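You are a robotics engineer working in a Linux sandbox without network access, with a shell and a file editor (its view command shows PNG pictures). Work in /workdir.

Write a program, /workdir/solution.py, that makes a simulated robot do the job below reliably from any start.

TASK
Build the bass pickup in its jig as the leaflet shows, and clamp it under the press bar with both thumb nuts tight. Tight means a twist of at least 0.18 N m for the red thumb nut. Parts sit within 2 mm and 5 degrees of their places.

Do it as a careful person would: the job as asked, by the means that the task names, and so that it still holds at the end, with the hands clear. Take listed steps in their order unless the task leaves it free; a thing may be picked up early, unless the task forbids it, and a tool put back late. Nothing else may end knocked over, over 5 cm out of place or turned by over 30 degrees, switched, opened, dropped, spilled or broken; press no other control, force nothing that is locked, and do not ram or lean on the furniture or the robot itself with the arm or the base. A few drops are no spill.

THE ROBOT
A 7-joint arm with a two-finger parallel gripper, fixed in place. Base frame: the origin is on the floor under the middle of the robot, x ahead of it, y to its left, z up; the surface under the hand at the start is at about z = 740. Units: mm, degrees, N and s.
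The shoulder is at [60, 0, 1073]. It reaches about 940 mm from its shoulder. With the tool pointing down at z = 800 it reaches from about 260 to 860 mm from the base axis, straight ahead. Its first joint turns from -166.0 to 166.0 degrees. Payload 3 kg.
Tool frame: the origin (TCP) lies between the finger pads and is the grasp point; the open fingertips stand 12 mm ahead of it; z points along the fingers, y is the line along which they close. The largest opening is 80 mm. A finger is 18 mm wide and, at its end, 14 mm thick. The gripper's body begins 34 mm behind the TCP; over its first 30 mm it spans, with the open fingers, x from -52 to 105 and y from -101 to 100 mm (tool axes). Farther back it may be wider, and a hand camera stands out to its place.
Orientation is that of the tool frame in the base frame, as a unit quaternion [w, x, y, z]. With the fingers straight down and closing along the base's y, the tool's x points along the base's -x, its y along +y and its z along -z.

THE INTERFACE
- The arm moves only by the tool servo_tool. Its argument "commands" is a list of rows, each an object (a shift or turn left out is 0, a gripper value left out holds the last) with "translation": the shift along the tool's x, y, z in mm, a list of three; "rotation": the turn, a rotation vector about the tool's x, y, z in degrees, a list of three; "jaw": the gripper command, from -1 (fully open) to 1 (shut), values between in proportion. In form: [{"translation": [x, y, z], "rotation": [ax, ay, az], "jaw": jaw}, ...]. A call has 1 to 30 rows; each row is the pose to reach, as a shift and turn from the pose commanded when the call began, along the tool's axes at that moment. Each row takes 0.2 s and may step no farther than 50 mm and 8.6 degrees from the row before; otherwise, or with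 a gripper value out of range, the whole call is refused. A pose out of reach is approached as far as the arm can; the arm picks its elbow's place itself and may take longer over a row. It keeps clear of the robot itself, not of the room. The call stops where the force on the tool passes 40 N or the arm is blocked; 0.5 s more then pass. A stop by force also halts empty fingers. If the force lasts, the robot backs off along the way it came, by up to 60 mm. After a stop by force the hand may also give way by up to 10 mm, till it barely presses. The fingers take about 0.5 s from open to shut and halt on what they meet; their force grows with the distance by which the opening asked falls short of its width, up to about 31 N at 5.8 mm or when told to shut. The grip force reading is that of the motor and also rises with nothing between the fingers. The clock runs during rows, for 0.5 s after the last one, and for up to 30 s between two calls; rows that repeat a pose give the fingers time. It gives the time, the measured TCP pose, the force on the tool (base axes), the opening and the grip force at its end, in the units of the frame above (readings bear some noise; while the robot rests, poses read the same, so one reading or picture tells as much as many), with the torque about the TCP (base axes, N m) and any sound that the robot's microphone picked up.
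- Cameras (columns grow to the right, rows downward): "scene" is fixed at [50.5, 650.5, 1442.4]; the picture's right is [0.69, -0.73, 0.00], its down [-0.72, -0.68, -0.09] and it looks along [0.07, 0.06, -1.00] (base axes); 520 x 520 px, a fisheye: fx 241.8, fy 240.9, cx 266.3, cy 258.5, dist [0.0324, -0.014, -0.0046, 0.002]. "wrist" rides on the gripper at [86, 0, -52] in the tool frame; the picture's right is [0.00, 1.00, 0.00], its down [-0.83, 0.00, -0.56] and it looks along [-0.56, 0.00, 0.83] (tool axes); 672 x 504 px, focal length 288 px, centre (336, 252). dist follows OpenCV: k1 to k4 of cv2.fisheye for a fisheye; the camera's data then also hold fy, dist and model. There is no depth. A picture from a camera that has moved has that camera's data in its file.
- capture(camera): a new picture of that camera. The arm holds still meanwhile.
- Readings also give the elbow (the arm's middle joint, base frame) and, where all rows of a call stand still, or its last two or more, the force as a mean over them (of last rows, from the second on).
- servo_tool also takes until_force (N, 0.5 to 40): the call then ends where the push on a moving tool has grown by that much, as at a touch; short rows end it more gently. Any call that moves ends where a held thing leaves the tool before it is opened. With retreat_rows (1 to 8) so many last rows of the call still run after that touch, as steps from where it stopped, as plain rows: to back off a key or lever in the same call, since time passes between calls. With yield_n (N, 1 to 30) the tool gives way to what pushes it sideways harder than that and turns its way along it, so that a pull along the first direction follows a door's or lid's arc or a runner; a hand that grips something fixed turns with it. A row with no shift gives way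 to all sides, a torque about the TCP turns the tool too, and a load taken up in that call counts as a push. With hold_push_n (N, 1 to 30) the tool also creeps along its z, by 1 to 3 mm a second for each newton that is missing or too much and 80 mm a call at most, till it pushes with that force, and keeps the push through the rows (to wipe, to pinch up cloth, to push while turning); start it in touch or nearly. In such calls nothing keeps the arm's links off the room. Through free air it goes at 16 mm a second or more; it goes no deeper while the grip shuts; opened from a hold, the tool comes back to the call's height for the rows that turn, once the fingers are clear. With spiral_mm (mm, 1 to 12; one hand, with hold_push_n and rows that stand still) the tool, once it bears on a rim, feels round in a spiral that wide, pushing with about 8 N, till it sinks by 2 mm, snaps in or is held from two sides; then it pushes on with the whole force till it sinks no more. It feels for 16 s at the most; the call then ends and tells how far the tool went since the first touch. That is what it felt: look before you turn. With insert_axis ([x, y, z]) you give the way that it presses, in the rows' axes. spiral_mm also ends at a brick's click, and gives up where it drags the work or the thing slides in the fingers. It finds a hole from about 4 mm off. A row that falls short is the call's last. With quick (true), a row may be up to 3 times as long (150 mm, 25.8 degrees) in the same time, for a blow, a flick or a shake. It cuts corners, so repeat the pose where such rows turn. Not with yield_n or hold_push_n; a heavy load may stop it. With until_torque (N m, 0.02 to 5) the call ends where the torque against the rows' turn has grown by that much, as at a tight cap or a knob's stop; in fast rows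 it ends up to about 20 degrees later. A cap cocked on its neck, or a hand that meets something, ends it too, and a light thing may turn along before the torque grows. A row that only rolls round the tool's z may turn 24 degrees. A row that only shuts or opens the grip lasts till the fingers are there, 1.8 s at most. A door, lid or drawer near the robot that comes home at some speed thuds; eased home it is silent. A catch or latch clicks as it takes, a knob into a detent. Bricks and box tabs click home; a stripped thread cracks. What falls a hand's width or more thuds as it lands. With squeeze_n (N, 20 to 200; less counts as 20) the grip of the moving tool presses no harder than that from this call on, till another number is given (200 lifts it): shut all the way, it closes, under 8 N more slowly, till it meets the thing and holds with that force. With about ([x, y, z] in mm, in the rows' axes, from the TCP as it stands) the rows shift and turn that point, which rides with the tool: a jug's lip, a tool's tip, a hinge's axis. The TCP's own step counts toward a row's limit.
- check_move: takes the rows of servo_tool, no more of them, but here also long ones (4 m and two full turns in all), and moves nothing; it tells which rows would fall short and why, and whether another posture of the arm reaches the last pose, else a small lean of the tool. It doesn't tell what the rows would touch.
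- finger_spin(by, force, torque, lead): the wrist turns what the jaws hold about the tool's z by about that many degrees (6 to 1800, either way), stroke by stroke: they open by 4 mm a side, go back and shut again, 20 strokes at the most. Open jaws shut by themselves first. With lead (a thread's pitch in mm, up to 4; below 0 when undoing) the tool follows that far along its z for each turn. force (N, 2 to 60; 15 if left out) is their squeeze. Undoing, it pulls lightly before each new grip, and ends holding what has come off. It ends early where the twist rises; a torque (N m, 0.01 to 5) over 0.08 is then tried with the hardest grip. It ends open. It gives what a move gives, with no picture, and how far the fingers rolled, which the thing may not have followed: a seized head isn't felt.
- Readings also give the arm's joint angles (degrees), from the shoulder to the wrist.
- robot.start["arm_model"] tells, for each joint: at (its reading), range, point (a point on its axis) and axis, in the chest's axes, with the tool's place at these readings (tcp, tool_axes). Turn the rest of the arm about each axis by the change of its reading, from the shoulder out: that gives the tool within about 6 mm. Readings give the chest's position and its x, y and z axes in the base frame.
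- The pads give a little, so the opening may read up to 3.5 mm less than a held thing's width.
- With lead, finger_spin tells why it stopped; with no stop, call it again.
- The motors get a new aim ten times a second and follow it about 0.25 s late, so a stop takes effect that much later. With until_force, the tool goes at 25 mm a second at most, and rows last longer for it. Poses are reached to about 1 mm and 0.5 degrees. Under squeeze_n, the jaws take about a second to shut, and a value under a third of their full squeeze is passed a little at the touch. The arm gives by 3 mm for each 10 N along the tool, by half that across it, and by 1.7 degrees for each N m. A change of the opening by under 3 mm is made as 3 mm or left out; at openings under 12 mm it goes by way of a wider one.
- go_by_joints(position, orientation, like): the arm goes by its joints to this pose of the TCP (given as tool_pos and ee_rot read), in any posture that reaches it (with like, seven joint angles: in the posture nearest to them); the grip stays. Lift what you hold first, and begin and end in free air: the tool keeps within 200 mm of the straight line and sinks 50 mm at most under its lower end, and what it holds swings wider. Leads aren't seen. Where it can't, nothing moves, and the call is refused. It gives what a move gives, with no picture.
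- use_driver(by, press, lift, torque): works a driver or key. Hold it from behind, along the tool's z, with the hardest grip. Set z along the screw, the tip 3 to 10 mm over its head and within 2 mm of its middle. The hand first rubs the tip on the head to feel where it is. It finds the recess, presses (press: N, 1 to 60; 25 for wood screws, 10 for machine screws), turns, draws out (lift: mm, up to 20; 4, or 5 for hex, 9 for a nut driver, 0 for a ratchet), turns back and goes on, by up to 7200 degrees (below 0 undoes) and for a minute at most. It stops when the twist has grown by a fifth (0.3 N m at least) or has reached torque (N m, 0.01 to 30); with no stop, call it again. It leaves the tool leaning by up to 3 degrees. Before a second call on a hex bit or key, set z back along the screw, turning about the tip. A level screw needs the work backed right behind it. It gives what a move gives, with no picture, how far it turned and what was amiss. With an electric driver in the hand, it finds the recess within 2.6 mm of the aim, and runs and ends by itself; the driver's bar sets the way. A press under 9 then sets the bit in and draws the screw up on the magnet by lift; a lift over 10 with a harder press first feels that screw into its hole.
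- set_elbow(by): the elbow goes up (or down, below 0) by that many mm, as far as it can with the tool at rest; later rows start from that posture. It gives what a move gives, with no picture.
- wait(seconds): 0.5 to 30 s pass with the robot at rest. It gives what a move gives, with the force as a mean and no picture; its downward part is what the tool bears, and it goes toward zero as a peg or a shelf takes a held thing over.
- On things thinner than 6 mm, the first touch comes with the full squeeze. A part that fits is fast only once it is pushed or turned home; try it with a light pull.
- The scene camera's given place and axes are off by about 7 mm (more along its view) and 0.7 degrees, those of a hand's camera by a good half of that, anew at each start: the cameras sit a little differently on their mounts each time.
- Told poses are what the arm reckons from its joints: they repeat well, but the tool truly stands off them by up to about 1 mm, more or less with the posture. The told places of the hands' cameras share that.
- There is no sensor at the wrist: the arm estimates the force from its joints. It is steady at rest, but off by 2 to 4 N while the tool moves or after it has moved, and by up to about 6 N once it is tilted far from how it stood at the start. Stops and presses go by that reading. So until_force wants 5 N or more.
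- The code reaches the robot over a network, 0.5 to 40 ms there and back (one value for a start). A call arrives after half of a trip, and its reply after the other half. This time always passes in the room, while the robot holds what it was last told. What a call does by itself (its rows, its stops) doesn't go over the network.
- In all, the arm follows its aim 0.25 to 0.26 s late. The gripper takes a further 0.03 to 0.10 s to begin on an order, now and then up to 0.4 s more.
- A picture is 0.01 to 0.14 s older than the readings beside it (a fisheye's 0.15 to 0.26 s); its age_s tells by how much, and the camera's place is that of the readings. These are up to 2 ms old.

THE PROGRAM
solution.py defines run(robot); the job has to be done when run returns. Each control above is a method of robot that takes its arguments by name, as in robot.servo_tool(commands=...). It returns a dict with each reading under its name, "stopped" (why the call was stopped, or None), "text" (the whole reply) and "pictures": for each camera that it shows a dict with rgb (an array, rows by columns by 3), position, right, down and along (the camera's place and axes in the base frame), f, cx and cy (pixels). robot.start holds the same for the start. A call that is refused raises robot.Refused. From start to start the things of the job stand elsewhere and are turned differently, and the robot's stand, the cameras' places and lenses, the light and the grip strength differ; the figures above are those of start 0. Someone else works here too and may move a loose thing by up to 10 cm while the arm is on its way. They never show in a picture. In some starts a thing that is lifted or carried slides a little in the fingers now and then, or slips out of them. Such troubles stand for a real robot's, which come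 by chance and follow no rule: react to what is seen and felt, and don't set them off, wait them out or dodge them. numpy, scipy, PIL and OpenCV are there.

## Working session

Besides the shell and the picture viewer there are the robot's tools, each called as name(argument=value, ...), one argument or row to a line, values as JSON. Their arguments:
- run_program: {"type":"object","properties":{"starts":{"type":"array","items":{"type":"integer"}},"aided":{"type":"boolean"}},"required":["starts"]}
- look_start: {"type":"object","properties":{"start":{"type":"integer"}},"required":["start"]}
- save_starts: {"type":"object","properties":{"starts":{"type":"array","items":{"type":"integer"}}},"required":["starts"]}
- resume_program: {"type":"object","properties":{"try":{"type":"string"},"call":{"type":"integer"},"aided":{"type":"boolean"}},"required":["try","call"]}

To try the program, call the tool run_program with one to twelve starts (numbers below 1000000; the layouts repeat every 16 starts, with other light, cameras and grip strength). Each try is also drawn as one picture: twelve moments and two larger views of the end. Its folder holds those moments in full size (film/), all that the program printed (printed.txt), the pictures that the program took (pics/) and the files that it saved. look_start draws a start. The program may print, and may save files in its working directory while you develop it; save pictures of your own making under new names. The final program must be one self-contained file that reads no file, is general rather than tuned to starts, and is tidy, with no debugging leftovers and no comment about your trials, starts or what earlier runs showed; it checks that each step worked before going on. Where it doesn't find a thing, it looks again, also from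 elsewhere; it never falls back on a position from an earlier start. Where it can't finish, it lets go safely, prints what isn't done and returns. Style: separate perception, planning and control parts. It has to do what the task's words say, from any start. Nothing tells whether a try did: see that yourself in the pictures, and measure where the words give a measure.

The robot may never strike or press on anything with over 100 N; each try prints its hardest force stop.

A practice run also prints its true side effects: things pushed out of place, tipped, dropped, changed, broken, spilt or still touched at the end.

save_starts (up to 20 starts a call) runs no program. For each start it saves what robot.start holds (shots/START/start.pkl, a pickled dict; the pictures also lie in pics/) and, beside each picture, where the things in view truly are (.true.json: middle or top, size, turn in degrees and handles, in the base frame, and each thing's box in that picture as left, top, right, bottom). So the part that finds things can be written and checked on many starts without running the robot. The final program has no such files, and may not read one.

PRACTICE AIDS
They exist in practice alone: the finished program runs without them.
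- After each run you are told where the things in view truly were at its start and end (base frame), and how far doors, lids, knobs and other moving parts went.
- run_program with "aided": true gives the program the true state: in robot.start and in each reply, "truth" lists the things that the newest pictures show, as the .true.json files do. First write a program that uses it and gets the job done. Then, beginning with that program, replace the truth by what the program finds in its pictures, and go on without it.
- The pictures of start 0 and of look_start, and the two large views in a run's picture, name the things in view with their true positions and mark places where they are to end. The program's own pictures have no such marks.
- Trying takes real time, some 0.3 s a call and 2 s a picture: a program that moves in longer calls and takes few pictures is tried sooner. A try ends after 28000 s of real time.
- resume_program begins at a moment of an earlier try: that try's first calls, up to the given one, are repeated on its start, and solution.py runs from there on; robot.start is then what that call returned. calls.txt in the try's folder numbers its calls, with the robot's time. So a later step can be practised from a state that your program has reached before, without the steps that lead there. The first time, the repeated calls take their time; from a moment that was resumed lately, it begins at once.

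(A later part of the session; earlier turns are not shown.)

```bash
cd /workdir; cat src/40_plan.py
```

```text
# How high above a part's foot the fingers end when it is taken to be fitted: low enough to hold it, high enough to
# set it in between its neighbours.
GRIP_HEIGHT = {PLATE: 0.6, COIL: 9.0, MAGNET: 11.0, COVER: 6.0, BAR: 3.0, NUT: 4.5}
LEANS = (0, 10, -10, 20, -20, 28, -28, 35, -35, 45, -45)
LEAST_GAP = 1.5
ROOMY = 9.0                       # a wider gap than this is no better
MOST_LEAN = 31.0                  # leaning farther toward the camera, the hand would set it on the bench
NEAR = 220.0                      # parts this near to one that can't be got at are cleared away
SAFE_HEIGHT = 27.0                # above the bench, a hand passes over any loose thing, wherever it has been put


@dataclass
class Grasp:
    tool: np.ndarray              # in the part's frame
    opening: float


def finger_edge(point, yaw, lean):
    """The tool pose at which the lowest edge of the fingertips lies at this point."""
    return pointing_down(point, yaw, lean) @ shift(-9 * np.sign(lean), 0, -FINGERTIP)


def grip(shape, height, offset=0.0, lean=0.0, roll=0.0, spare=14.0):
    """A grasp across a part, at offset along it, whose fingers end at this height over its foot."""
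    opening = 2 * shape.half[1] + spare
    tool = shift(offset) @ turn(x=roll) @ pointing_down((0, 0, 0), 0, lean) @ shift(z=6 - FINGERTIP)
    return Grasp(shift(z=height - lowest_point(hand_solids(tool, opening)[:2])) @ tool, opening)


@functools.cache
def fitting_grips(shape):
    """(drawback, grasp) pairs that are upright and near the middle, as fitting the part needs them."""
    return [(abs(x) + (14 - spare) / 2, grip(shape, GRIP_HEIGHT[shape], x, spare=spare))
            for x in (0, -3, 3) for spare in (14, 7)]


@functools.cache
def moving_grips(shape, propped):
    """(drawback, grasp) pairs that are good enough to carry the part elsewhere."""
    if shape is PLATE:
        heights, leans, rolls = (-1.5 if propped else GRIP_HEIGHT[PLATE],), (0,), (0,)
    elif shape.round:
        heights, leans, rolls = (2.5, 7.0, shape.height - 5), LEANS, (0, -24, 24) if shape is MAGNET else (0,)
    else:
        most = math.degrees((shape.height - 6) / (2 * shape.half[1] + 22))
        heights, leans, rolls = (1.5, 5.0), LEANS, (0, -most / 2, most / 2, -most, most)
    offsets = (0, -4, 4) if shape.round else np.linspace(-1, 1, 7) * min(shape.half[0] - 12, 50)
    choices = [((abs(x) + abs(roll) * 2.7) / (1 if shape.round else 8) + abs(lean) / 4 + (14 - spare) / 2 + height / 8,
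                grip(shape, height, x, lean, roll, spare))
               for height, x, lean, roll, spare in itertools.product(heights, offsets, leans, rolls, (14, 7))]
    return [(drawback, grasp) for drawback, grasp in choices
            if apply(grasp.tool, (0, 0, 6))[2] < max(shape.height + 1.5, 8)
            and max(lowest_point([finger]) for finger in hand_solids(grasp.tool, 2 * shape.half[1])[:2]) < max(shape.height - 4, 1)]


@functools.cache
def fallen_grips(leans):
    """(drawback, grasp) pairs for a magnet on its side, with the hand leaning along it."""
    return [((14 - spare) / 2 + abs(lean - leans[0]) / 4,
             Grasp(inverse(ON_ITS_SIDE) @ finger_edge((x, 0, 0.8), 0, lean), 2 * MAGNET.half[1] + spare))
            for lean in leans for x in ((4.5,) if lean < -45 else (0, -3, 3)) for spare in (14, 7)]


def upright_grips(thing, table_z):
    """(drawback, grasp) pairs for a propped-up part with the hand upright, where its raised edge is still on the pad."""
    shape, flat = thing.shape, level(*thing.pose[:2, 3], table_z, yaw_of(thing.pose))
    grips = [(2 + abs(x) / 8 + (14 - spare) / 2, grip(shape, 0.6, x, spare=spare))
             for x in np.linspace(-1, 1, 9) * max(0, shape.half[0] - 12) for spare in (14, 7)]
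    return [(drawback, Grasp(inverse(thing.pose) @ flat @ grasp.tool, grasp.opening)) for drawback, grasp in grips
            if apply(thing.pose, [(grasp.tool[0, 3], side * shape.half[1], 0) for side in SIDES])[:, 2].max() < table_z + 17]


def as_gripped(thing, tool):
    """The part in the tool frame, once the pads have centred it and turned it square to them."""
    hold = inverse(tool) @ thing.pose
    if thing.fallen and hold[1, 1] < 0:
        hold = hold @ END_FOR_END
    up = hold[:3, 2]
    along = unit(np.cross([0, 1, 0], up))
    between_pads = apply(hold, np.clip(apply(inverse(hold), (0, 0, 6)), 0, thing.shape.height) * [0, 0, 1])
    return Thing(thing.shape, frame(hold[:3, 3] - between_pads * [0, 1, 0], np.c_[along, np.cross(up, along), up]))


def release_poses(held):
    """How a held part is let go over a level spot, and how it then comes to rest.

    A part that is a little aslant settles by itself. A magnet that the hand can't lean far enough for is laid down.
    """
    beyond = math.degrees(math.atan2(held.pose[2, 0], -held.pose[2, 2])) % 360 - MOST_LEAN
    aslant = shift()
    if held.shape is MAGNET and 15 < beyond < 120:
        return ON_ITS_SIDE, ON_ITS_SIDE
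    if held.shape is MAGNET and 0 < beyond <= 15:
        aslant = turn(y=beyond)
    if held.shape is PLATE:
        aslant = turn(x=-math.degrees(math.asin(held.pose[1, 2])))
    return shift(z=-lowest_point(Thing(held.shape, aslant).solids())) @ aslant, shift()


def fit_for_fitting(held):
    """Whether a part is held upright, near its middle and high enough to be set into its seat."""
    tool = inverse(held.pose)
    tips = apply(tool, (0, 0, FINGERTIP))
    return (tilt_of(tool @ POINT_DOWN) < 4 and abs(tips[0]) < 5.5
            and GRIP_HEIGHT[held.shape] - (1.2 if held.shape is PLATE else 2.5) < tips[2] < held.shape.height)


class Planner:
    """Plans moves among the things that stay where they are."""

    def __init__(self, things, table_z):
        self.things, self.table_z = things, table_z
        self.room = Room(solids_of(things))

    def leeway(self, tool, opening):
        """How clear the hand is at this pose, coming from above; below zero where it can't get there."""
        hand = Room(hand_solids(tool, opening))
        if hand.lowest[:2].min() < self.table_z or hand.lowest[2:].min() < self.table_z + 4:
            return -1.0
        gap = hand.clearance(self.room, ROOMY)
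        column = (shift(z=height) @ tool for height in np.linspace(0, SAFE_HEIGHT + 3, 4))
        return gap if gap > 0 and -105 < to_polar(tool)[5] < 195 and all(arm_joints(pose) is not None for pose in column) else -1.0

    def best_grasp(self, thing, choices, least=LEAST_GAP):
        """Of these (drawback, grasp) pairs, each turned every way that the part allows, the roomiest, or None."""
        ways = [shift(), END_FOR_END] if thing.fallen else [turn(z=yaw) for yaw in range(0, 360, 15 if thing.shape.round else 180)]
        best, best_merit = None, -math.inf
        for drawback, grasp in sorted(choices, key=lambda choice: choice[0]):
            if best_merit >= ROOMY - drawback - 1:
                break
            for tool in (way @ grasp.tool for way in ways):
                leeway = self.leeway(thing.pose @ tool, grasp.opening)
                merit = leeway - drawback - abs(to_polar(thing.pose @ tool)[5] - 70) / 150
                if leeway >= least and merit > best_merit:
                    best, best_merit = Grasp(tool, grasp.opening), merit
        return best

    def fitting_grasp(self, thing, least=LEAST_GAP):
        """A grasp with which the part can be fitted or, if it is a fallen magnet, stood up. Or None."""
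        if thing.fallen:
            return self.best_grasp(thing, fallen_grips((-49,)), least)
        return self.best_grasp(thing, fitting_grips(thing.shape), least) if tilt_of(thing.pose) < 3 else None

    def moving_grasp(self, thing, least=LEAST_GAP):
        """A grasp with which the part can be carried elsewhere, or None."""
        if thing.fallen:
            return self.best_grasp(thing, fallen_grips(LEANS[:7]), least)
        if tilt_of(thing.pose) > 3:
            return self.best_grasp(thing, moving_grips(thing.shape, True) + upright_grips(thing, self.table_z), least)
        return self.best_grasp(thing, moving_grips(thing.shape, False), least)

    def lowest_hold(self, held, seat):
        """How high over its seat the held part is when the fingers can go no lower."""
        opening = 2 * held.shape.half[1] + 6
        return next(height for height in np.arange(0, 30, 0.25)
                    if Room(hand_solids(shift(z=height) @ seat @ inverse(held.pose), opening)).clearance(self.room) > 0.5
                    or held.shape is PLATE)

    def route(self, start, goal, opening, load=(), pace=ROW_SHIFT):
        """Poses from start to goal: up, round the base and down. load is the solids held, in the tool frame."""
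        solids = [(np.eye(4), part) for part in swept_hand(opening)] + list(load)

        def moving(tool):
            return [(tool @ pose, a_box) for pose, a_box in solids]

        def raised(tool, height, radius, aside):
            polar = to_polar(tool)
            polar[2] += max(0, self.table_z + height - lowest_point(moving(tool)))
            return [polar, np.r_[polar[0] + aside * (polar[1] > radius), min(polar[1], radius), polar[2:]]]

        def free(tool):
            hand = Room(moving(tool))
            return hand.lowest.min() > self.table_z + SAFE_HEIGHT - 4 and hand.clearance(self.room) > least

        for (least, aside), radius, height in itertools.product(((5, 0), (1.2, -8), (1.2, 8)), (math.inf, 760, 700, 600, 500),
                                                                (SAFE_HEIGHT + 2, 45, 75, 130)):
            leaving, arriving = raised(start, height, radius, aside), raised(goal, height, radius, aside)
            for upright in ((), (0,), (1,), (0, 1)):
                stops = [to_polar(start), *leaving, *arriving[::-1], to_polar(goal)]
                for k in upright:
                    stops[2 + k] = stops[2 + k] * [1, 1, 1, 0, 0, 1]
                legs = [sweep(a, b, 12) for a, b in itertools.pairwise(stops)]
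                at_ease = [arm_joints(tool, 0.5) is not None for tool in itertools.chain([start], *legs)]
                if at_ease == sorted(at_ease) and at_ease[-1] and all(free(tool) for leg in legs[1:-1] for tool in leg):
                    return [tool for a, b in itertools.pairwise(stops) for tool in sweep(a, b, pace)]
        return None

    def free_place(self, held, tool, outline, avoiding=()):
        """A near spot within the outline at which the held part can be set down and taken again, or None."""
        released, resting = release_poses(held)
        opening = 2 * held.shape.half[1] + 10
        grid = [level(x, y, self.table_z) for x in range(0, 900, 20) for y in range(-600, 900, 20)
                if cv2.pointPolygonTest(outline, (x, y), True) > 0.5 * held.shape.half[0]]
        for middle in sorted(grid, key=lambda middle: distance(middle, tool)):
            if (not 400 < radius_of(middle) < 770 or Room([(middle, slab(30, 30, 0, 19))]).clearance(self.room) < 0
                    or any(distance(middle, thing.pose) < NEAR + 30 for thing in avoiding)):
                continue
            spots = [middle @ turn(z=yaw) for yaw in range(0, 360, 30)]
            for spot in sorted(spots, key=lambda spot: np.linalg.norm(step_between(tool @ held.pose, spot @ released)[3:])):
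                hand, placed = spot @ released @ inverse(held.pose), Thing(held.shape, spot @ resting)
                lift = shift(z=max(0, self.table_z + 0.3 - lowest_point(hand_solids(hand, opening)[:2])))
                if (self.leeway(lift @ hand, opening) > 6 and Room(placed.solids()).clearance(self.room) > 15
                        and self.fitting_grasp(placed, 8)):
                    return lift @ spot
        return None

    def slides(self, thing):
        """The ways along which a flat part can slide over the bench, as lists of shifts, the shortest first."""
        def gap(things, move):
            flat = Thing(thing.shape, level(*thing.pose[:2, 3] + move, self.table_z, yaw_of(thing.pose)))
            return Room(flat.solids()[:1]).clearance(things)

        room = Room(solids_of(other for other in self.things if gap(Room(other.solids()), 0) > -1))
        least = min(5.0, gap(room, 0) - 0.5)
        steps = [step for step in itertools.product((-8, 0, 8), repeat=2) if any(step)]
        queue, reached = [(0.0, [(0, 0)], None)], set()
        while queue:
            cost, way, last = heapq.heappop(queue)
            if way[-1] not in reached and cost < 350:
                reached.add(way[-1])
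                beside = gap(room, way[-1])
                if beside > least:
                    if gap(self.room, way[-1]) > 8:
                        yield np.array(way, float)
                    for step in steps:
                        more = math.hypot(*step) + max(0, 12 - beside) + 6 * (step != last)
                        heapq.heappush(queue, (cost + more, way + [(way[-1][0] + step[0], way[-1][1] + step[1])], step))

    def drag(self, thing):
        """Poses for the shut fingertips that slide a flat part to where it can be taken, or None."""
        ways = [way for way in self.slides(thing) if len(way) > 1]
        for grasp_at, least, farthest in ((self.fitting_grasp, 5, 775), (self.moving_grasp, 5, 850), (self.moving_grasp, 3, 850)):
            tried = []
            for way in ways:
                there = Thing(thing.shape, level(*thing.pose[:2, 3] + way[-1], self.table_z, yaw_of(thing.pose)))
                if radius_of(there.pose) < farthest and all(math.dist(way[-1], end) > len(tried) / 2 for end in tried):
                    tried.append(way[-1])
                    poses = grasp_at(there, least) and self.pressing(thing, way)
                    if poses:
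                        return poses
        return None

    def pressing(self, thing, way):
        """Poses for the shut fingertips on a part's top as it slides that way, with the least lean, or None."""
        offsets = (0,) if thing.shape.round else np.array([0, -0.3, 0.3, -0.55, 0.55]) * thing.shape.half[0]
        for lean, x, yaw in itertools.product(LEANS, offsets, (0, 180, 45, -45, 135, 90)):
            points = apply(thing.pose, (x, 0, thing.shape.height)) + np.pad(way, ((0, 0), (0, 1)))
            poses = [finger_edge(point, bearing_of(thing.pose) + yaw, lean) for point in points]
            if all(self.leeway(shift(z=-1) @ tool, 0) > 2 for tool in poses):
                return poses
        return None


@dataclass
class Move:
    """What to do with a loose part: take it with a grasp, or drag it through some poses."""
    thing: Thing
    grasp: Grasp = None
    poses: list = None


def move_for(bench, things):
    """The easiest move that gets one of these things, or that gets it to where it can be taken. Or None."""
    planners = [(thing, Planner(bench.things(thing), bench.table_z)) for thing in things]
    for choose, (thing, planner) in itertools.product((Planner.fitting_grasp, Planner.moving_grasp), planners):
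        grasp = choose(planner, thing)
        if grasp:
            return Move(thing, grasp=grasp)
    for thing, planner in planners:
        poses = thing.shape is not MAGNET and planner.drag(thing)
        if poses:
            return Move(thing, poses=poses)
    return None


def next_move(bench, shape):
    """The next move toward getting a part of this shape, if need be by clearing its neighbours away. Or None."""
    wanted = sorted(bench.lying_about(shape), key=lambda thing: distance(thing.pose, bench.jig.pose))
    others = sorted((other for other in bench.loose if other.shape in PARTS and other.shape is not shape),
                    key=lambda other: distance(other.pose, wanted[0].pose))
    groups = [wanted] + [[other] for other in others if distance(other.pose, wanted[0].pose) < NEAR]
    return next(filter(None, (move_for(bench, things) for things in groups)), None)
```

```bash
cd /workdir; cat src/60_job.py
```

```text
# ======================================================================================================================
# The job
# ======================================================================================================================

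@dataclass
class Step:
    shape: Shape
    base: int                     # the step whose part this one is set on, or None for the jig
    seat: np.ndarray              # in the frame of that part
    entry: float                  # how high over its seat the part comes clear of all that is below it


STEPS = ([Step(PLATE, None, shift(), 2.3)]
         + [Step(COIL, 0, shift(0, side * ROW_Y, PLATE.height), entry) for side, entry in ((1, 9.1), (-1, COIL.height))]
         + [Step(MAGNET, coil, shift(x), COIL.height) for coil in (1, 2) for x in BORE_X]
         + [Step(COVER, 0, shift(z=PLATE.height), MAGNET.height),
            Step(BAR, None, shift(z=SLEEVE_TOP), STUD_TOP - SLEEVE_TOP)]
         + [Step(NUT, None, shift(side * STUD_X, 0, SLEEVE_TOP + BAR.height), 11.1) for side in SIDES])

# Tool poses in polar form from which the bench is seen; bearings count from the jig's.
SURVEY = ([(bearing, 370, 1010, 0, 0, 0) for bearing in (54, 27, 0, -27, -54)]
          + [(bearing, 695, 980, 0, 0, 0) for bearing in (-62, -37, -12, 12, 37, 62)]
          + [(bearing, 740, 1000, 0, -12, 175) for bearing in (60, 36, 12, -12, -36, -60)])
# Yaw from the jig's bearing, lean and distance of the close views of the jig.
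CLOSE_VIEWS = [(180, 5, 160), (180, -20, 170), (90, -25, 190), (90, 20, 170), (0, -10, 170), (0, 15, 160), (-70, -25, 190)]
CARRY_PACE = 25.0
# Where a part is offered to its seat, in turn, until it goes in.
PROBES = [(0, 0), (0, 0), (0.9, 0), (-0.9, 0), (0, 0.8), (0, -0.8), (1.7, 0), (-1.7, 0)]
TIGHT = 0.18                      # N m
TWIST_NOISE = 0.2                 # N m that the highest of a few readings may be too high
NUT_LOBE = 30.0                   # degrees from one lobe of a nut to the next
NUT_ON_THREAD = 6.0               # how high over the bar a nut is when its thread meets the stud's


class Job:
    def __init__(self, robot):
        self.arm = Arm(robot)
        self.bench = self.outline = None
        self.held = None          # the part in the fingers, with its pose in the tool frame
        self.drift = np.eye(4)    # how far the arm's reckoning is off while the hand is over the jig
        self.to_do = [f'fit a {step.shape.name}' for step in STEPS] + ['tighten a thumb nut'] * 2

    # ---- Moving about ----

    def planner(self, without=None):
        return Planner(self.bench.things(without), self.bench.table_z)

    def go(self, goal, opening=None):
        """Takes the hand, and what it holds, to the goal by a clear way."""
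        load, pace = (self.held.solids(), CARRY_PACE) if self.held else ((), ROW_SHIFT)
        poses = self.planner().route(self.arm.pose, goal, max(opening or 0, self.arm.opening), load, pace)
        if poses is None:
            raise Setback('there is no clear way for the hand')
        self.arm.move(poses, opening)

    def look_from_above(self, polar):
        """A view from high over the bench, where nothing is in the way."""
        self.arm.move(sweep(to_polar(self.arm.pose), np.array(polar, float)), 80)
        self.arm.raise_elbow()
        return self.arm.look()

    def look_from(self, poses):
        """Views from those of the poses that the hand can get to."""
        views, planner = [], self.planner()
        for pose in poses:
            if planner.leeway(pose, 80) >= ROOMY and planner.route(self.arm.pose, pose, 80) is not None:
                self.go(pose, 80)
                views.append(self.arm.look())
        return views

    # ---- Finding things ----

    def find_jig(self):
        for radius, bearing in itertools.product((620, 450), (20, 45, 70, 95, -5, -30, -55, -80)):
            fit = fit_jig(self.look_from_above((bearing, radius, 980, 0, 0, 0)))
            if fit:
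                return fit.pose
        raise Stuck('the jig is not to be found')

    def survey(self, bearing):
        return [self.look_from_above(np.add(polar, (bearing, 0, 0, 0, 0, 0))) for polar in SURVEY]

    def take_stock(self):
        """Finds the jig, calibrates the camera on it, and finds the leaflet and all loose things."""
        jig, views = self.find_jig(), []
        for aside in (0, 10, -8):
            views += self.survey(bearing_of(jig) + aside)
            far = best_views(views, JIG, jig, 8)
            rough = calibrate(self.arm.camera, far, jig)
            leaflet = rough is not None and find_leaflet(views, rough, rough[2, 3] - JIG_HEIGHT)
            if leaflet:
                break
        else:
            raise Stuck('the jig and its leaflet are not clearly seen')
        self.bench = Bench(rough, leaflet)
        close = self.look_from([looking_at(rough[:3, 3], bearing_of(rough) + yaw, lean, away) for yaw, lean, away in CLOSE_VIEWS])
        jig = calibrate(self.arm.camera, far + close, rough)
        self.bench = Bench(rough if jig is None else jig, leaflet)
        self.bench.update(views, BENCH_AREA)
        self.outline = self.bench.outline()

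    def look_around(self, place):
        """Brings what is known of the things round this place up to date."""
        poses = []
        for spin in (-70, 0, 90, 175):
            spots = [from_polar([bearing_of(place), min(radius_of(place), 760) - inward, self.bench.table_z + 190, 0, 0, spin])
                     for inward in (0, 50, 100)]
            poses += [pose for pose in spots if self.planner().leeway(pose, 80) >= ROOMY][:1]
        self.bench.update(self.look_from(poses), square(place[:3, 3], 150))

    def search_bench(self, shape):
        for aside in (-10, 8):
            self.go(from_polar([bearing_of(self.arm.pose), 500, 1000, 0, 0, 0]), 80)
            self.bench.update(self.survey(bearing_of(self.bench.jig.pose) + aside), BENCH_AREA)
            if self.bench.lying_about(shape):
                return
        raise Stuck(f'no {shape.name} is to be found')

    def sight(self, thing):
        """Checks in a new picture that the thing is where it was, and sharpens its pose and those of its neighbours."""
        views = [self.arm.look()]
        if not self.bench.refit(thing, views):
            raise Setback(f'the {thing.shape.name} is no longer where it was')
        for other in self.bench.loose:
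            if other is not thing and distance(other.pose, thing.pose) < 60 + other.shape.half[0] + thing.shape.half[0]:
                self.bench.refit(other, views, 1.0)

    # ---- Taking and moving parts ----

    def over(self, tool, opening, thing):
        """The tool pose raised until the fingers are just clear of the thing and of any other loose one."""
        top = max(apply(pose, corners(a_box))[:, 2].max() for pose, a_box in thing.solids())
        return shift(z=max(top + 6, self.bench.table_z + SAFE_HEIGHT) - lowest_point(hand_solids(tool, opening))) @ tool

    def take(self, thing, grasp):
        """Grips and lifts a loose thing. Tells whether it did, as a close look may show that the grasp won't do."""
        arm, shape = self.arm, thing.shape
        self.go(self.over(thing.pose @ grasp.tool, grasp.opening, thing), grasp.opening)
        self.sight(thing)
        tool = thing.pose @ grasp.tool
        if self.planner(thing).leeway(tool, grasp.opening) < LEAST_GAP - 0.7:
            return False
        arm.settle(self.over(tool, grasp.opening, thing), 0.7)
        feel_bench = lowest_point(hand_solids(tool, grasp.opening)) < self.bench.table_z + 1
        if arm.lower(arm.pose[2, 3] - tool[2, 3], 2.0) > 2.5:
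            raise Setback(f'the fingers met something beside the {shape.name}')
        self.sight(thing)
        tool = thing.pose @ grasp.tool
        if feel_bench:
            arm.settle(shift(z=0.7) @ tool, 1.0)
            arm.lower(4.0, 0.5)
            arm.rise(0.7)
        else:
            arm.settle(tool, 0.8)
        arm.set_opening(0)
        if not -4.5 < arm.opening - 2 * shape.half[1] < 1.5:
            raise Setback(f'the fingers missed the {shape.name}')
        self.bench.loose.remove(thing)
        self.held = as_gripped(thing, arm.pose)
        arm.rise(SAFE_HEIGHT + 2)
        self.measure_hold(arm.look(), 3.0 if tilt_of(inverse(POINT_DOWN) @ grasp.tool) > 3 else 1.0)
        return True

    def measure_hold(self, view, sway=1.0):
        hold = fit_hold(self.held, view, sway)
        if hold is None:
            raise Setback(f'the {self.held.shape.name} is not seen in the fingers')
        self.held.pose = hold

    def let_go(self):
        self.arm.set_opening(self.arm.opening + 8)
        self.held = None

    def set_down(self, avoiding=()):
        """Sets the held part down at a free place, away from the things to avoid."""
        arm, held = self.arm, self.held
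        spot = self.planner().free_place(held, arm.pose, self.outline, avoiding)
        if spot is None:
            raise Stuck(f'there is no free place for the {held.shape.name}')
        released, resting = release_poses(held)
        self.go(shift(z=8) @ spot @ released @ inverse(held.pose))
        arm.lower(11.0)
        self.let_go()
        self.bench.loose.append(Thing(held.shape, level(*spot[:2, 3], self.bench.table_z, yaw_of(spot)) @ resting))
        arm.rise(SAFE_HEIGHT)

    def drag(self, thing, poses):
        """Slides a flat thing over the bench under the shut fingertips."""
        arm, planned = self.arm, thing.pose
        self.go(self.over(poses[0], 0, thing), 50)
        self.sight(thing)
        if distance(thing.pose, planned) > 4:
            return
        arm.set_opening(0)
        arm.lower(arm.pose[2, 3] - poses[0][2, 3] - 4, 2.0)
        if not -5 < arm.lower(8.0) - 4 < 4:
            raise Setback(f'the fingertips did not land on the {thing.shape.name}')
        way = [shift(z=arm.pose[2, 3] - poses[0][2, 3]) @ pose for pose in poses]
        arm.slide([pose for a, b in itertools.pairwise(way) for pose in line(a, b, 5)])
        thing.pose = level(*(thing.pose + arm.pose - poses[0])[:2, 3], self.bench.table_z, yaw_of(thing.pose))
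        arm.rise(SAFE_HEIGHT)
        self.look_around(thing.pose)

    def fetch(self, shape):
        """Gets a part of this shape into the fingers, held as fitting it needs."""
        for _ in range(10):
            if not self.bench.lying_about(shape):
                self.search_bench(shape)
            self.arm.raise_elbow()
            move = next_move(self.bench, shape)
            if move is None:
                self.look_around(self.bench.lying_about(shape)[0].pose)
                raise Setback(f'the {shape.name} is out of reach')
            if move.grasp is None:
                self.drag(move.thing, move.poses)
            elif self.take(move.thing, move.grasp):
                if self.held.shape is shape and fit_for_fitting(self.held):
                    return
                self.set_down(avoiding=[] if self.held.shape is shape else self.bench.lying_about(shape))
        raise Setback(f'there is no good hold of the {shape.name}')

    # ---- Fitting parts ----

    def seat_of(self, step):
        return (self.bench.jig if step.base is None else self.bench.built[step.base]).pose @ step.seat

    def look_at_jig(self):
        """A picture over the jig. Where it shows the fence, it also tells how far the arm's reckoning is off here."""
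        view, jig = self.arm.look(), self.bench.jig
        held = [Thing(self.held.shape, view.tool @ self.held.pose)] if self.held else []
        solids = jig.solids()[2:] + solids_of(self.bench.built + held)
        fit = fit_pose(JIG, self.drift @ jig.pose, [view], (0.7, 0.7, 0.5, 0, 0, 0.2), solids, search=False)
        if fit.quality > 0.7 and fit.share > 0.15:
            self.drift = fit.pose @ inverse(jig.pose)
        return view

    def line_up(self, pose):
        """Brings the held part to this pose over the jig, by sight."""
        self.measure_hold(self.look_at_jig())
        self.arm.settle(self.drift @ pose @ inverse(self.held.pose), 0.45)

    def height_over(self, seat):
        return (inverse(self.drift @ seat) @ self.arm.pose @ self.held.pose)[2, 3]

    def insert(self, step):
        """Lowers the held part into its seat, as far as the fingers can go."""
        arm, seat = self.arm, self.seat_of(step)
        hover = seat @ shift(z=step.entry + 2.5)
        self.go(shift(z=6) @ self.drift @ hover @ inverse(self.held.pose))
        arm.move_to(self.drift @ hover @ inverse(self.held.pose))
        for attempt, aside in enumerate(PROBES):
            self.line_up(hover @ shift(*aside))
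            end = NUT_ON_THREAD if step.shape is NUT else self.planner().lowest_hold(self.held, seat)
            if end > step.entry - 2:
                raise Setback(f'the {step.shape.name} has slid too far in the fingers')
            arm.lower(self.height_over(seat) - end + (2.0 if end < 1 or step.shape is NUT else 0))
            if self.height_over(seat) > end + 1.2:
                arm.lower(self.height_over(seat) - end + 0.5)
            if self.height_over(seat) > end + 1.2 and attempt in (1, 4) and step.shape is not MAGNET:
                arm.feel_for_hole()
            if self.height_over(seat) < end + 1.2:
                return
            arm.move_to(self.drift @ hover @ inverse(self.held.pose), pace=5.0)
        raise Setback(f'the {step.shape.name} did not go in')

    def look_at_seat(self, step, proud):
        """Fits the step's part to a picture of its seat, over which it may stand proud by about that much."""
        seat, shape = self.seat_of(step), step.shape
        self.go(shift(z=max(shape.height, 14) + FINGERTIP + 22) @ seat @ POINT_DOWN, 80)
        self.bench.built.append(Thing(shape, seat))
        view = self.look_at_jig()
        self.bench.built.pop()
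        spread = (0.4, 0.4, proud, 0, 0, 0) if shape.round else (0.5, 0.5, proud, 1, 1, 1)
        solids = solids_of(self.bench.things())
        fit = fit_pose(shape, self.drift @ seat, [view], spread, solids)
        if abs(step_between(self.drift @ seat, fit.pose)[2]) < 1.5 and shape is not NUT and fit.quality > 0.4:
            flat = fit_pose(shape, self.drift @ seat, [view], (0.3, 0.3, 0, 0, 0, 0 if shape.round else 0.3), solids, search=False)
            fit = flat if flat.quality > fit.quality - 0.1 else fit
        return Fit(inverse(self.drift) @ fit.pose, fit.quality)

    def seen_in_place(self, step):
        """The pose of the step's part if a picture shows it in its seat, else None."""
        fit = self.look_at_seat(step, 2.0)
        off = step_between(self.seat_of(step), fit.pose)
        clear = fit.quality > (0.42 if step.shape.round else 0.6)
        return fit.pose if clear and np.linalg.norm(off[:3]) < 1.8 and np.linalg.norm(off[3:]) < 3 else None

    def straddle(self, nut, spin):
        """Puts the open fingers round a nut that sits on its stud."""
        grasp = grip(NUT, GRIP_HEIGHT[NUT])
        tool = from_polar(np.r_[to_polar(self.drift @ nut @ grasp.tool)[:3], 0, 0, spin])
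        self.go(shift(z=NUT.height) @ tool, grasp.opening)
        if self.arm.lower(NUT.height, 2.0) > 2.5:
            raise Setback('the fingers met something beside the thumb nut')

    def screw_on(self, step):
        """Runs the held nut down until it bears on the bar."""
        seat, self.held = self.seat_of(step), None
        for _ in range(4):
            for _ in range(3):
                if self.arm.spin(TIGHT + 0.07):
                    break
            fit = self.look_at_seat(step, 4.0)
            height = step_between(seat, fit.pose)[2]
            if fit.quality < 0.4 or height < 1:
                return
            self.straddle(seat @ shift(z=height), 90)

    def tighten(self, nut):
        """Turns a nut with the hardest grip, a lobe at a time, until its twist is surely over what counts as tight.

        Once the pads slip, the twist peaks at each lobe. Single readings are coarse, so lobes are averaged.
        """
        arm, idle, twists = self.arm, [], []
        for _ in range(5):
            self.straddle(nut.pose, 185)
            idle += arm.twists(NUT_LOBE) + arm.twists(NUT_LOBE)
            arm.set_opening(0)
            lobes, surely = [], 0.0
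            while surely < TIGHT and to_polar(arm.pose)[5] > -70:
                lobes.append(arm.twists(NUT_LOBE))
                twist = np.mean(lobes, axis=0).max() - np.mean(idle)
                surely = twist - TWIST_NOISE / math.sqrt(len(lobes))
            twists.append(twist)
            arm.set_opening(arm.opening + 14)
            if surely >= TIGHT:
                return twist
        if max(twists) < TIGHT:
            raise Setback(f'the thumb nut takes a twist of only {max(twists):.2f} N m')
        return max(twists)

    def fit(self, step):
        """Fits one part and sees that it is in its place."""
        pose = self.seen_in_place(step) if self.bench.missing(step.shape) else None
        if pose is None:
            self.fetch(step.shape)
            self.insert(step)
            if step.shape is NUT:
                self.screw_on(step)
            else:
                self.let_go()
            pose = self.seen_in_place(step)
        if pose is None:
            raise Setback(f'the {step.shape.name} is not seen in its place')
        self.bench.built.append(Thing(step.shape, pose))

    # ---- The whole job ----

    def free_hand(self):
        """Lifts the hand clear after a setback, and sets down what it still holds."""
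        arm = self.arm
        if self.held and arm.opening < 2 * self.held.shape.half[1] - 4.5:
            self.held = None
        if not self.held:
            arm.set_opening(min(80, arm.opening + 8) if arm.opening > 5 else 14)
        arm.follow(line(arm.pose, shift(z=SAFE_HEIGHT) @ arm.pose, 10))
        if self.held:
            self.set_down()

    def recover(self):
        place = self.arm.pose
        self.free_hand()
        if self.outline is not None:
            self.look_around(place)

    def persist(self, action, *arguments, attempts=6):
        """Does something, and tries it again after each setback."""
        for attempt in range(1, attempts + 1):
            try:
                if attempt > 1:
                    self.recover()
                return action(*arguments)
            except Setback as setback:
                if attempt == attempts:
                    raise Stuck(setback) from None
                print(f'Trying again: {setback}.')

    def carry_out(self):
        self.persist(self.take_stock, attempts=3)
        for step in STEPS:
            self.persist(self.fit, step)
            self.to_do.pop(0)
        for nut in self.bench.built[-2:]:
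            print(f'A thumb nut is tight at about {self.persist(self.tighten, nut, attempts=2):.2f} N m.')
            self.to_do.pop(0)

    def withdraw(self):
        """Leaves the hand empty and clear of the work. What it can't carry away, it lets go right under it."""
        try:
            self.free_hand()
        except (Setback, Stuck):
            if self.held:
                self.arm.lower(self.arm.pose[2, 3] - self.bench.table_z, 2.0)
                self.let_go()
        self.arm.follow(line(self.arm.pose, shift(z=70) @ self.arm.pose, 15))


def run(robot):
    job = Job(robot)
    try:
        job.carry_out()
        print('The pickup is built and clamped.')
    except Stuck as stuck:
        print(f'Stopped: {stuck}. Not done: {", ".join(job.to_do)}.')
    job.withdraw()
```

```bash
cd /workdir; cat src/50_arm.py src/30_reach.py
```

```text
# ======================================================================================================================
# Control
# ======================================================================================================================

class Setback(Exception):
    """A step didn't work; it can be tried again after a look round."""


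class Stuck(Exception):
    """The job can't go on."""


STILL = np.zeros(6)
TOUCH_FORCE = 6.0


class Arm:
    """Moves the hand and keeps its latest readings."""

    def __init__(self, robot):
        self.robot, self.camera = robot, Camera()
        self.read(robot.start)

    def read(self, reply):
        w, x, y, z = reply['ee_rot']
        self.pose = frame(reply['tool_pos'], Rotation.from_quat([x, y, z, w]).as_matrix())
        self.opening, self.joints = reply['grip_width'], np.array(reply['joint angles'])
        self.force, self.torque = np.array(reply['contact_force']), np.array(reply['wrist_torque'])
        self.stopped, self.text = reply['stopped'], reply['text']

    def call(self, control, **arguments):
        try:
            return getattr(self.robot, control)(**arguments)
        except self.robot.Refused as refusal:
            raise Setback(f'the robot refused a call ({refusal})') from None

    def look(self):
        return View(self.call('capture', camera='wrist')['pictures']['wrist'], self.pose, self.opening, self.camera)

    def send(self, steps, opening=None, **options):
        """One call, with rows given as steps from where the tool stands."""
        rows = [{'translation': step[:3].tolist(), 'rotation': step[3:].tolist()} for step in np.array(steps, float)]
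        if opening is not None:
            for row in rows:
                row['jaw'] = float(np.clip(1 - opening / 40, -1, 1))
        self.read(self.call('servo_tool', commands=rows, **options))

    def follow(self, poses, opening=None, **options):
        """Goes through the poses, a row for each. Tells whether the arm got to the last one."""
        for first in range(0, len(poses), 27):
            part = poses[first:first + 27]
            part = line(self.pose, part[0], 48)[:-1][:3] + part
            self.send([step_between(self.pose, pose) for pose in part], opening, **options)
            if self.stopped or distance(self.pose, part[-1]) > 12:
                return False
        return True

    def move(self, poses, opening=None):
        """Goes through poses in free air."""
        if poses and not self.follow(poses + poses[-1:], opening):
            raise Setback(f'a move fell short ({self.stopped or "out of reach"})')

    def move_to(self, goal, opening=None, pace=20.0):
        self.move(line(self.pose, goal, pace), opening)

    def settle(self, goal, tolerance=0.5):
        for _ in range(2):
            if distance(self.pose, goal) > tolerance:
                self.move_to(goal)

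    def lower(self, depth, pace=1.0, force=TOUCH_FORCE):
        """Goes straight down by depth, or until the hand meets something. Gives how far it is short."""
        goal = shift(z=-depth) @ self.pose
        self.follow(line(self.pose, goal, pace), until_force=force)
        return self.pose[2, 3] - goal[2, 3]

    def rise(self, height, opening=None, pace=10.0):
        self.move_to(shift(z=height) @ self.pose, opening, pace)

    def set_opening(self, opening):
        self.send([STILL] * 3, opening)

    def downward(self):
        return (-self.pose[2, :3]).tolist()

    def feel_for_hole(self):
        self.send([STILL] * 2, hold_push_n=8, spiral_mm=3, insert_axis=self.downward())

    def slide(self, poses):
        """Goes through the poses while it presses down."""
        return self.follow(poses, hold_push_n=8, insert_axis=self.downward())

    def spin(self, torque):
        """Runs a nut down its thread for some turns. Tells whether its twist rose."""
        self.read(self.call('finger_spin', by=1440, force=15, torque=torque, lead=1.0))
        return self.stopped is not None

    def twists(self, angle):
        """Turns the hand clockwise by this angle in six steps. Gives the twist that it reads after each."""
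        readings = []
        for _ in range(6):
            self.send([np.r_[0, 0, 0, 0, 0, angle / 6]] * 2)
            readings.append(self.torque[2])
        return readings

    def raise_elbow(self):
        """Puts the elbow back up, as planning takes it to be."""
        if abs(self.joints[2]) > 22:
            self.read(self.call('set_elbow', by=300))


# ======================================================================================================================
# Planning
# ======================================================================================================================

SHOULDER = np.array([60.0, 0.0, 1073.0])
UPPER_ARM, FOREARM, ELBOW_OFFSET = 316.0, 384.0, 82.5
WRIST_BEHIND, WRIST_ASIDE = 207.0, 88.0
POINT_DOWN = turn(y=180)
ROW_SHIFT, ROW_TURN = 40.0, 7.5   # the longest steps that a row is given


def pointing_down(position, yaw=0.0, lean=0.0):
    """A tool pose. The camera looks toward yaw; lean swings the fingers that way too."""
    return level(*position, yaw) @ turn(y=-lean) @ POINT_DOWN


def looking_at(point, yaw, lean, away):
    """The tool pose that has this point in the middle of the picture, that far from the camera."""
    tool = pointing_down((0, 0, 0), yaw, lean)
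    return shift(*(point - apply(tool @ CAMERA_MOUNT, (0, 0, away)))) @ tool


def radius_of(pose):
    return math.dist(pose[:2, 3], SHOULDER[:2])


def bearing_of(pose):
    return math.degrees(math.atan2(pose[1, 3] - SHOULDER[1], pose[0, 3] - SHOULDER[0]))


def around_base(bearing, radius, z):
    return np.r_[SHOULDER[:2], z] + radius * heading(bearing)


def arm_joints(tool, slack=2.0):
    """The joint angles for a tool pose with the elbow straight up, or None where the arm doesn't get there at ease."""
    upper, fore = math.hypot(UPPER_ARM, ELBOW_OFFSET), math.hypot(FOREARM, ELBOW_OFFSET)
    along, forearm = tool[:3, 2], turn(z=bearing_of(tool)) @ turn(y=90)
    for _ in range(6):
        x, y, z = along @ forearm[:3, :3]
        twist = math.atan(x * y / (x * x + 0.02))
        bend = math.atan2(x * math.cos(twist) + y * math.sin(twist), z)
        hand = forearm @ turn(z=math.degrees(twist)) @ turn(y=math.degrees(bend))
        wrist = tool[:3, 3] - WRIST_BEHIND * along + WRIST_ASIDE * hand[:3, 0] - SHOULDER
        span = min(max(math.hypot(*wrist), 100), upper + fore - 1e-6)
        swing, slope = math.atan2(wrist[1], wrist[0]), math.atan2(math.hypot(*wrist[:2]), wrist[2])
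        lift = slope - math.acos((upper ** 2 + span ** 2 - fore ** 2) / (2 * upper * span)) - math.asin(ELBOW_OFFSET / upper)
        dip = slope + math.acos((fore ** 2 + span ** 2 - upper ** 2) / (2 * fore * span)) + math.asin(ELBOW_OFFSET / fore)
        forearm = turn(z=math.degrees(swing)) @ turn(y=math.degrees(dip))
    joints = np.r_[np.degrees([swing, lift, 0, dip - lift, twist, bend]), wrap(yaw_of(inverse(hand) @ tool) + 45) - 45]
    at_ease = (span < upper + fore - slack and joints[1] < 96 and joints[3] < 171 and hand[:3, 2] @ along > 0.97
               and -28 < joints[5] < 160 and -195 < joints[6] < 105)
    return joints if at_ease else None


def to_polar(tool):
    """A tool pose as the arm likes to move: bearing, radius, height, lean sideways, lean inward, spin."""
    local = turn(z=-bearing_of(tool)) @ tool @ POINT_DOWN
    lean = unit(np.cross([0, 0, 1], local[:3, 2])) * tilt_of(local)
    spin = yaw_of(turn(*-lean) @ local)
    return np.array([bearing_of(tool), radius_of(tool), tool[2, 3], lean[0], lean[1], wrap(spin - 45) + 45])


def from_polar(polar):
    return level(*around_base(*polar[:3]), polar[0]) @ turn(*polar[3:5]) @ turn(z=polar[5]) @ POINT_DOWN


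def line(a, b, pace=ROW_SHIFT):
    """Poses on the straight way from a to b, at most pace apart."""
    step = step_between(a, b)
    count = max(1, math.ceil(np.linalg.norm(step[:3]) / pace), math.ceil(np.linalg.norm(step[3:]) / ROW_TURN))
    return [nudged(a, step * k / count) for k in range(1, count + 1)]


def sweep(a, b, pace=ROW_SHIFT):
    """Poses on the way round the base from a to b, both in polar form."""
    change = b - a
    length = np.linalg.norm([math.radians(change[0]) * max(a[1], b[1]), change[1], change[2]])
    angle = abs(change[0] + change[5]) + np.linalg.norm(change[3:5]) + abs(change[0]) * 0.3
    count = math.ceil(max(length / pace, angle / ROW_TURN) - 1e-6)
    return [from_polar(a + change * k / count) for k in range(1, count + 1)]
```

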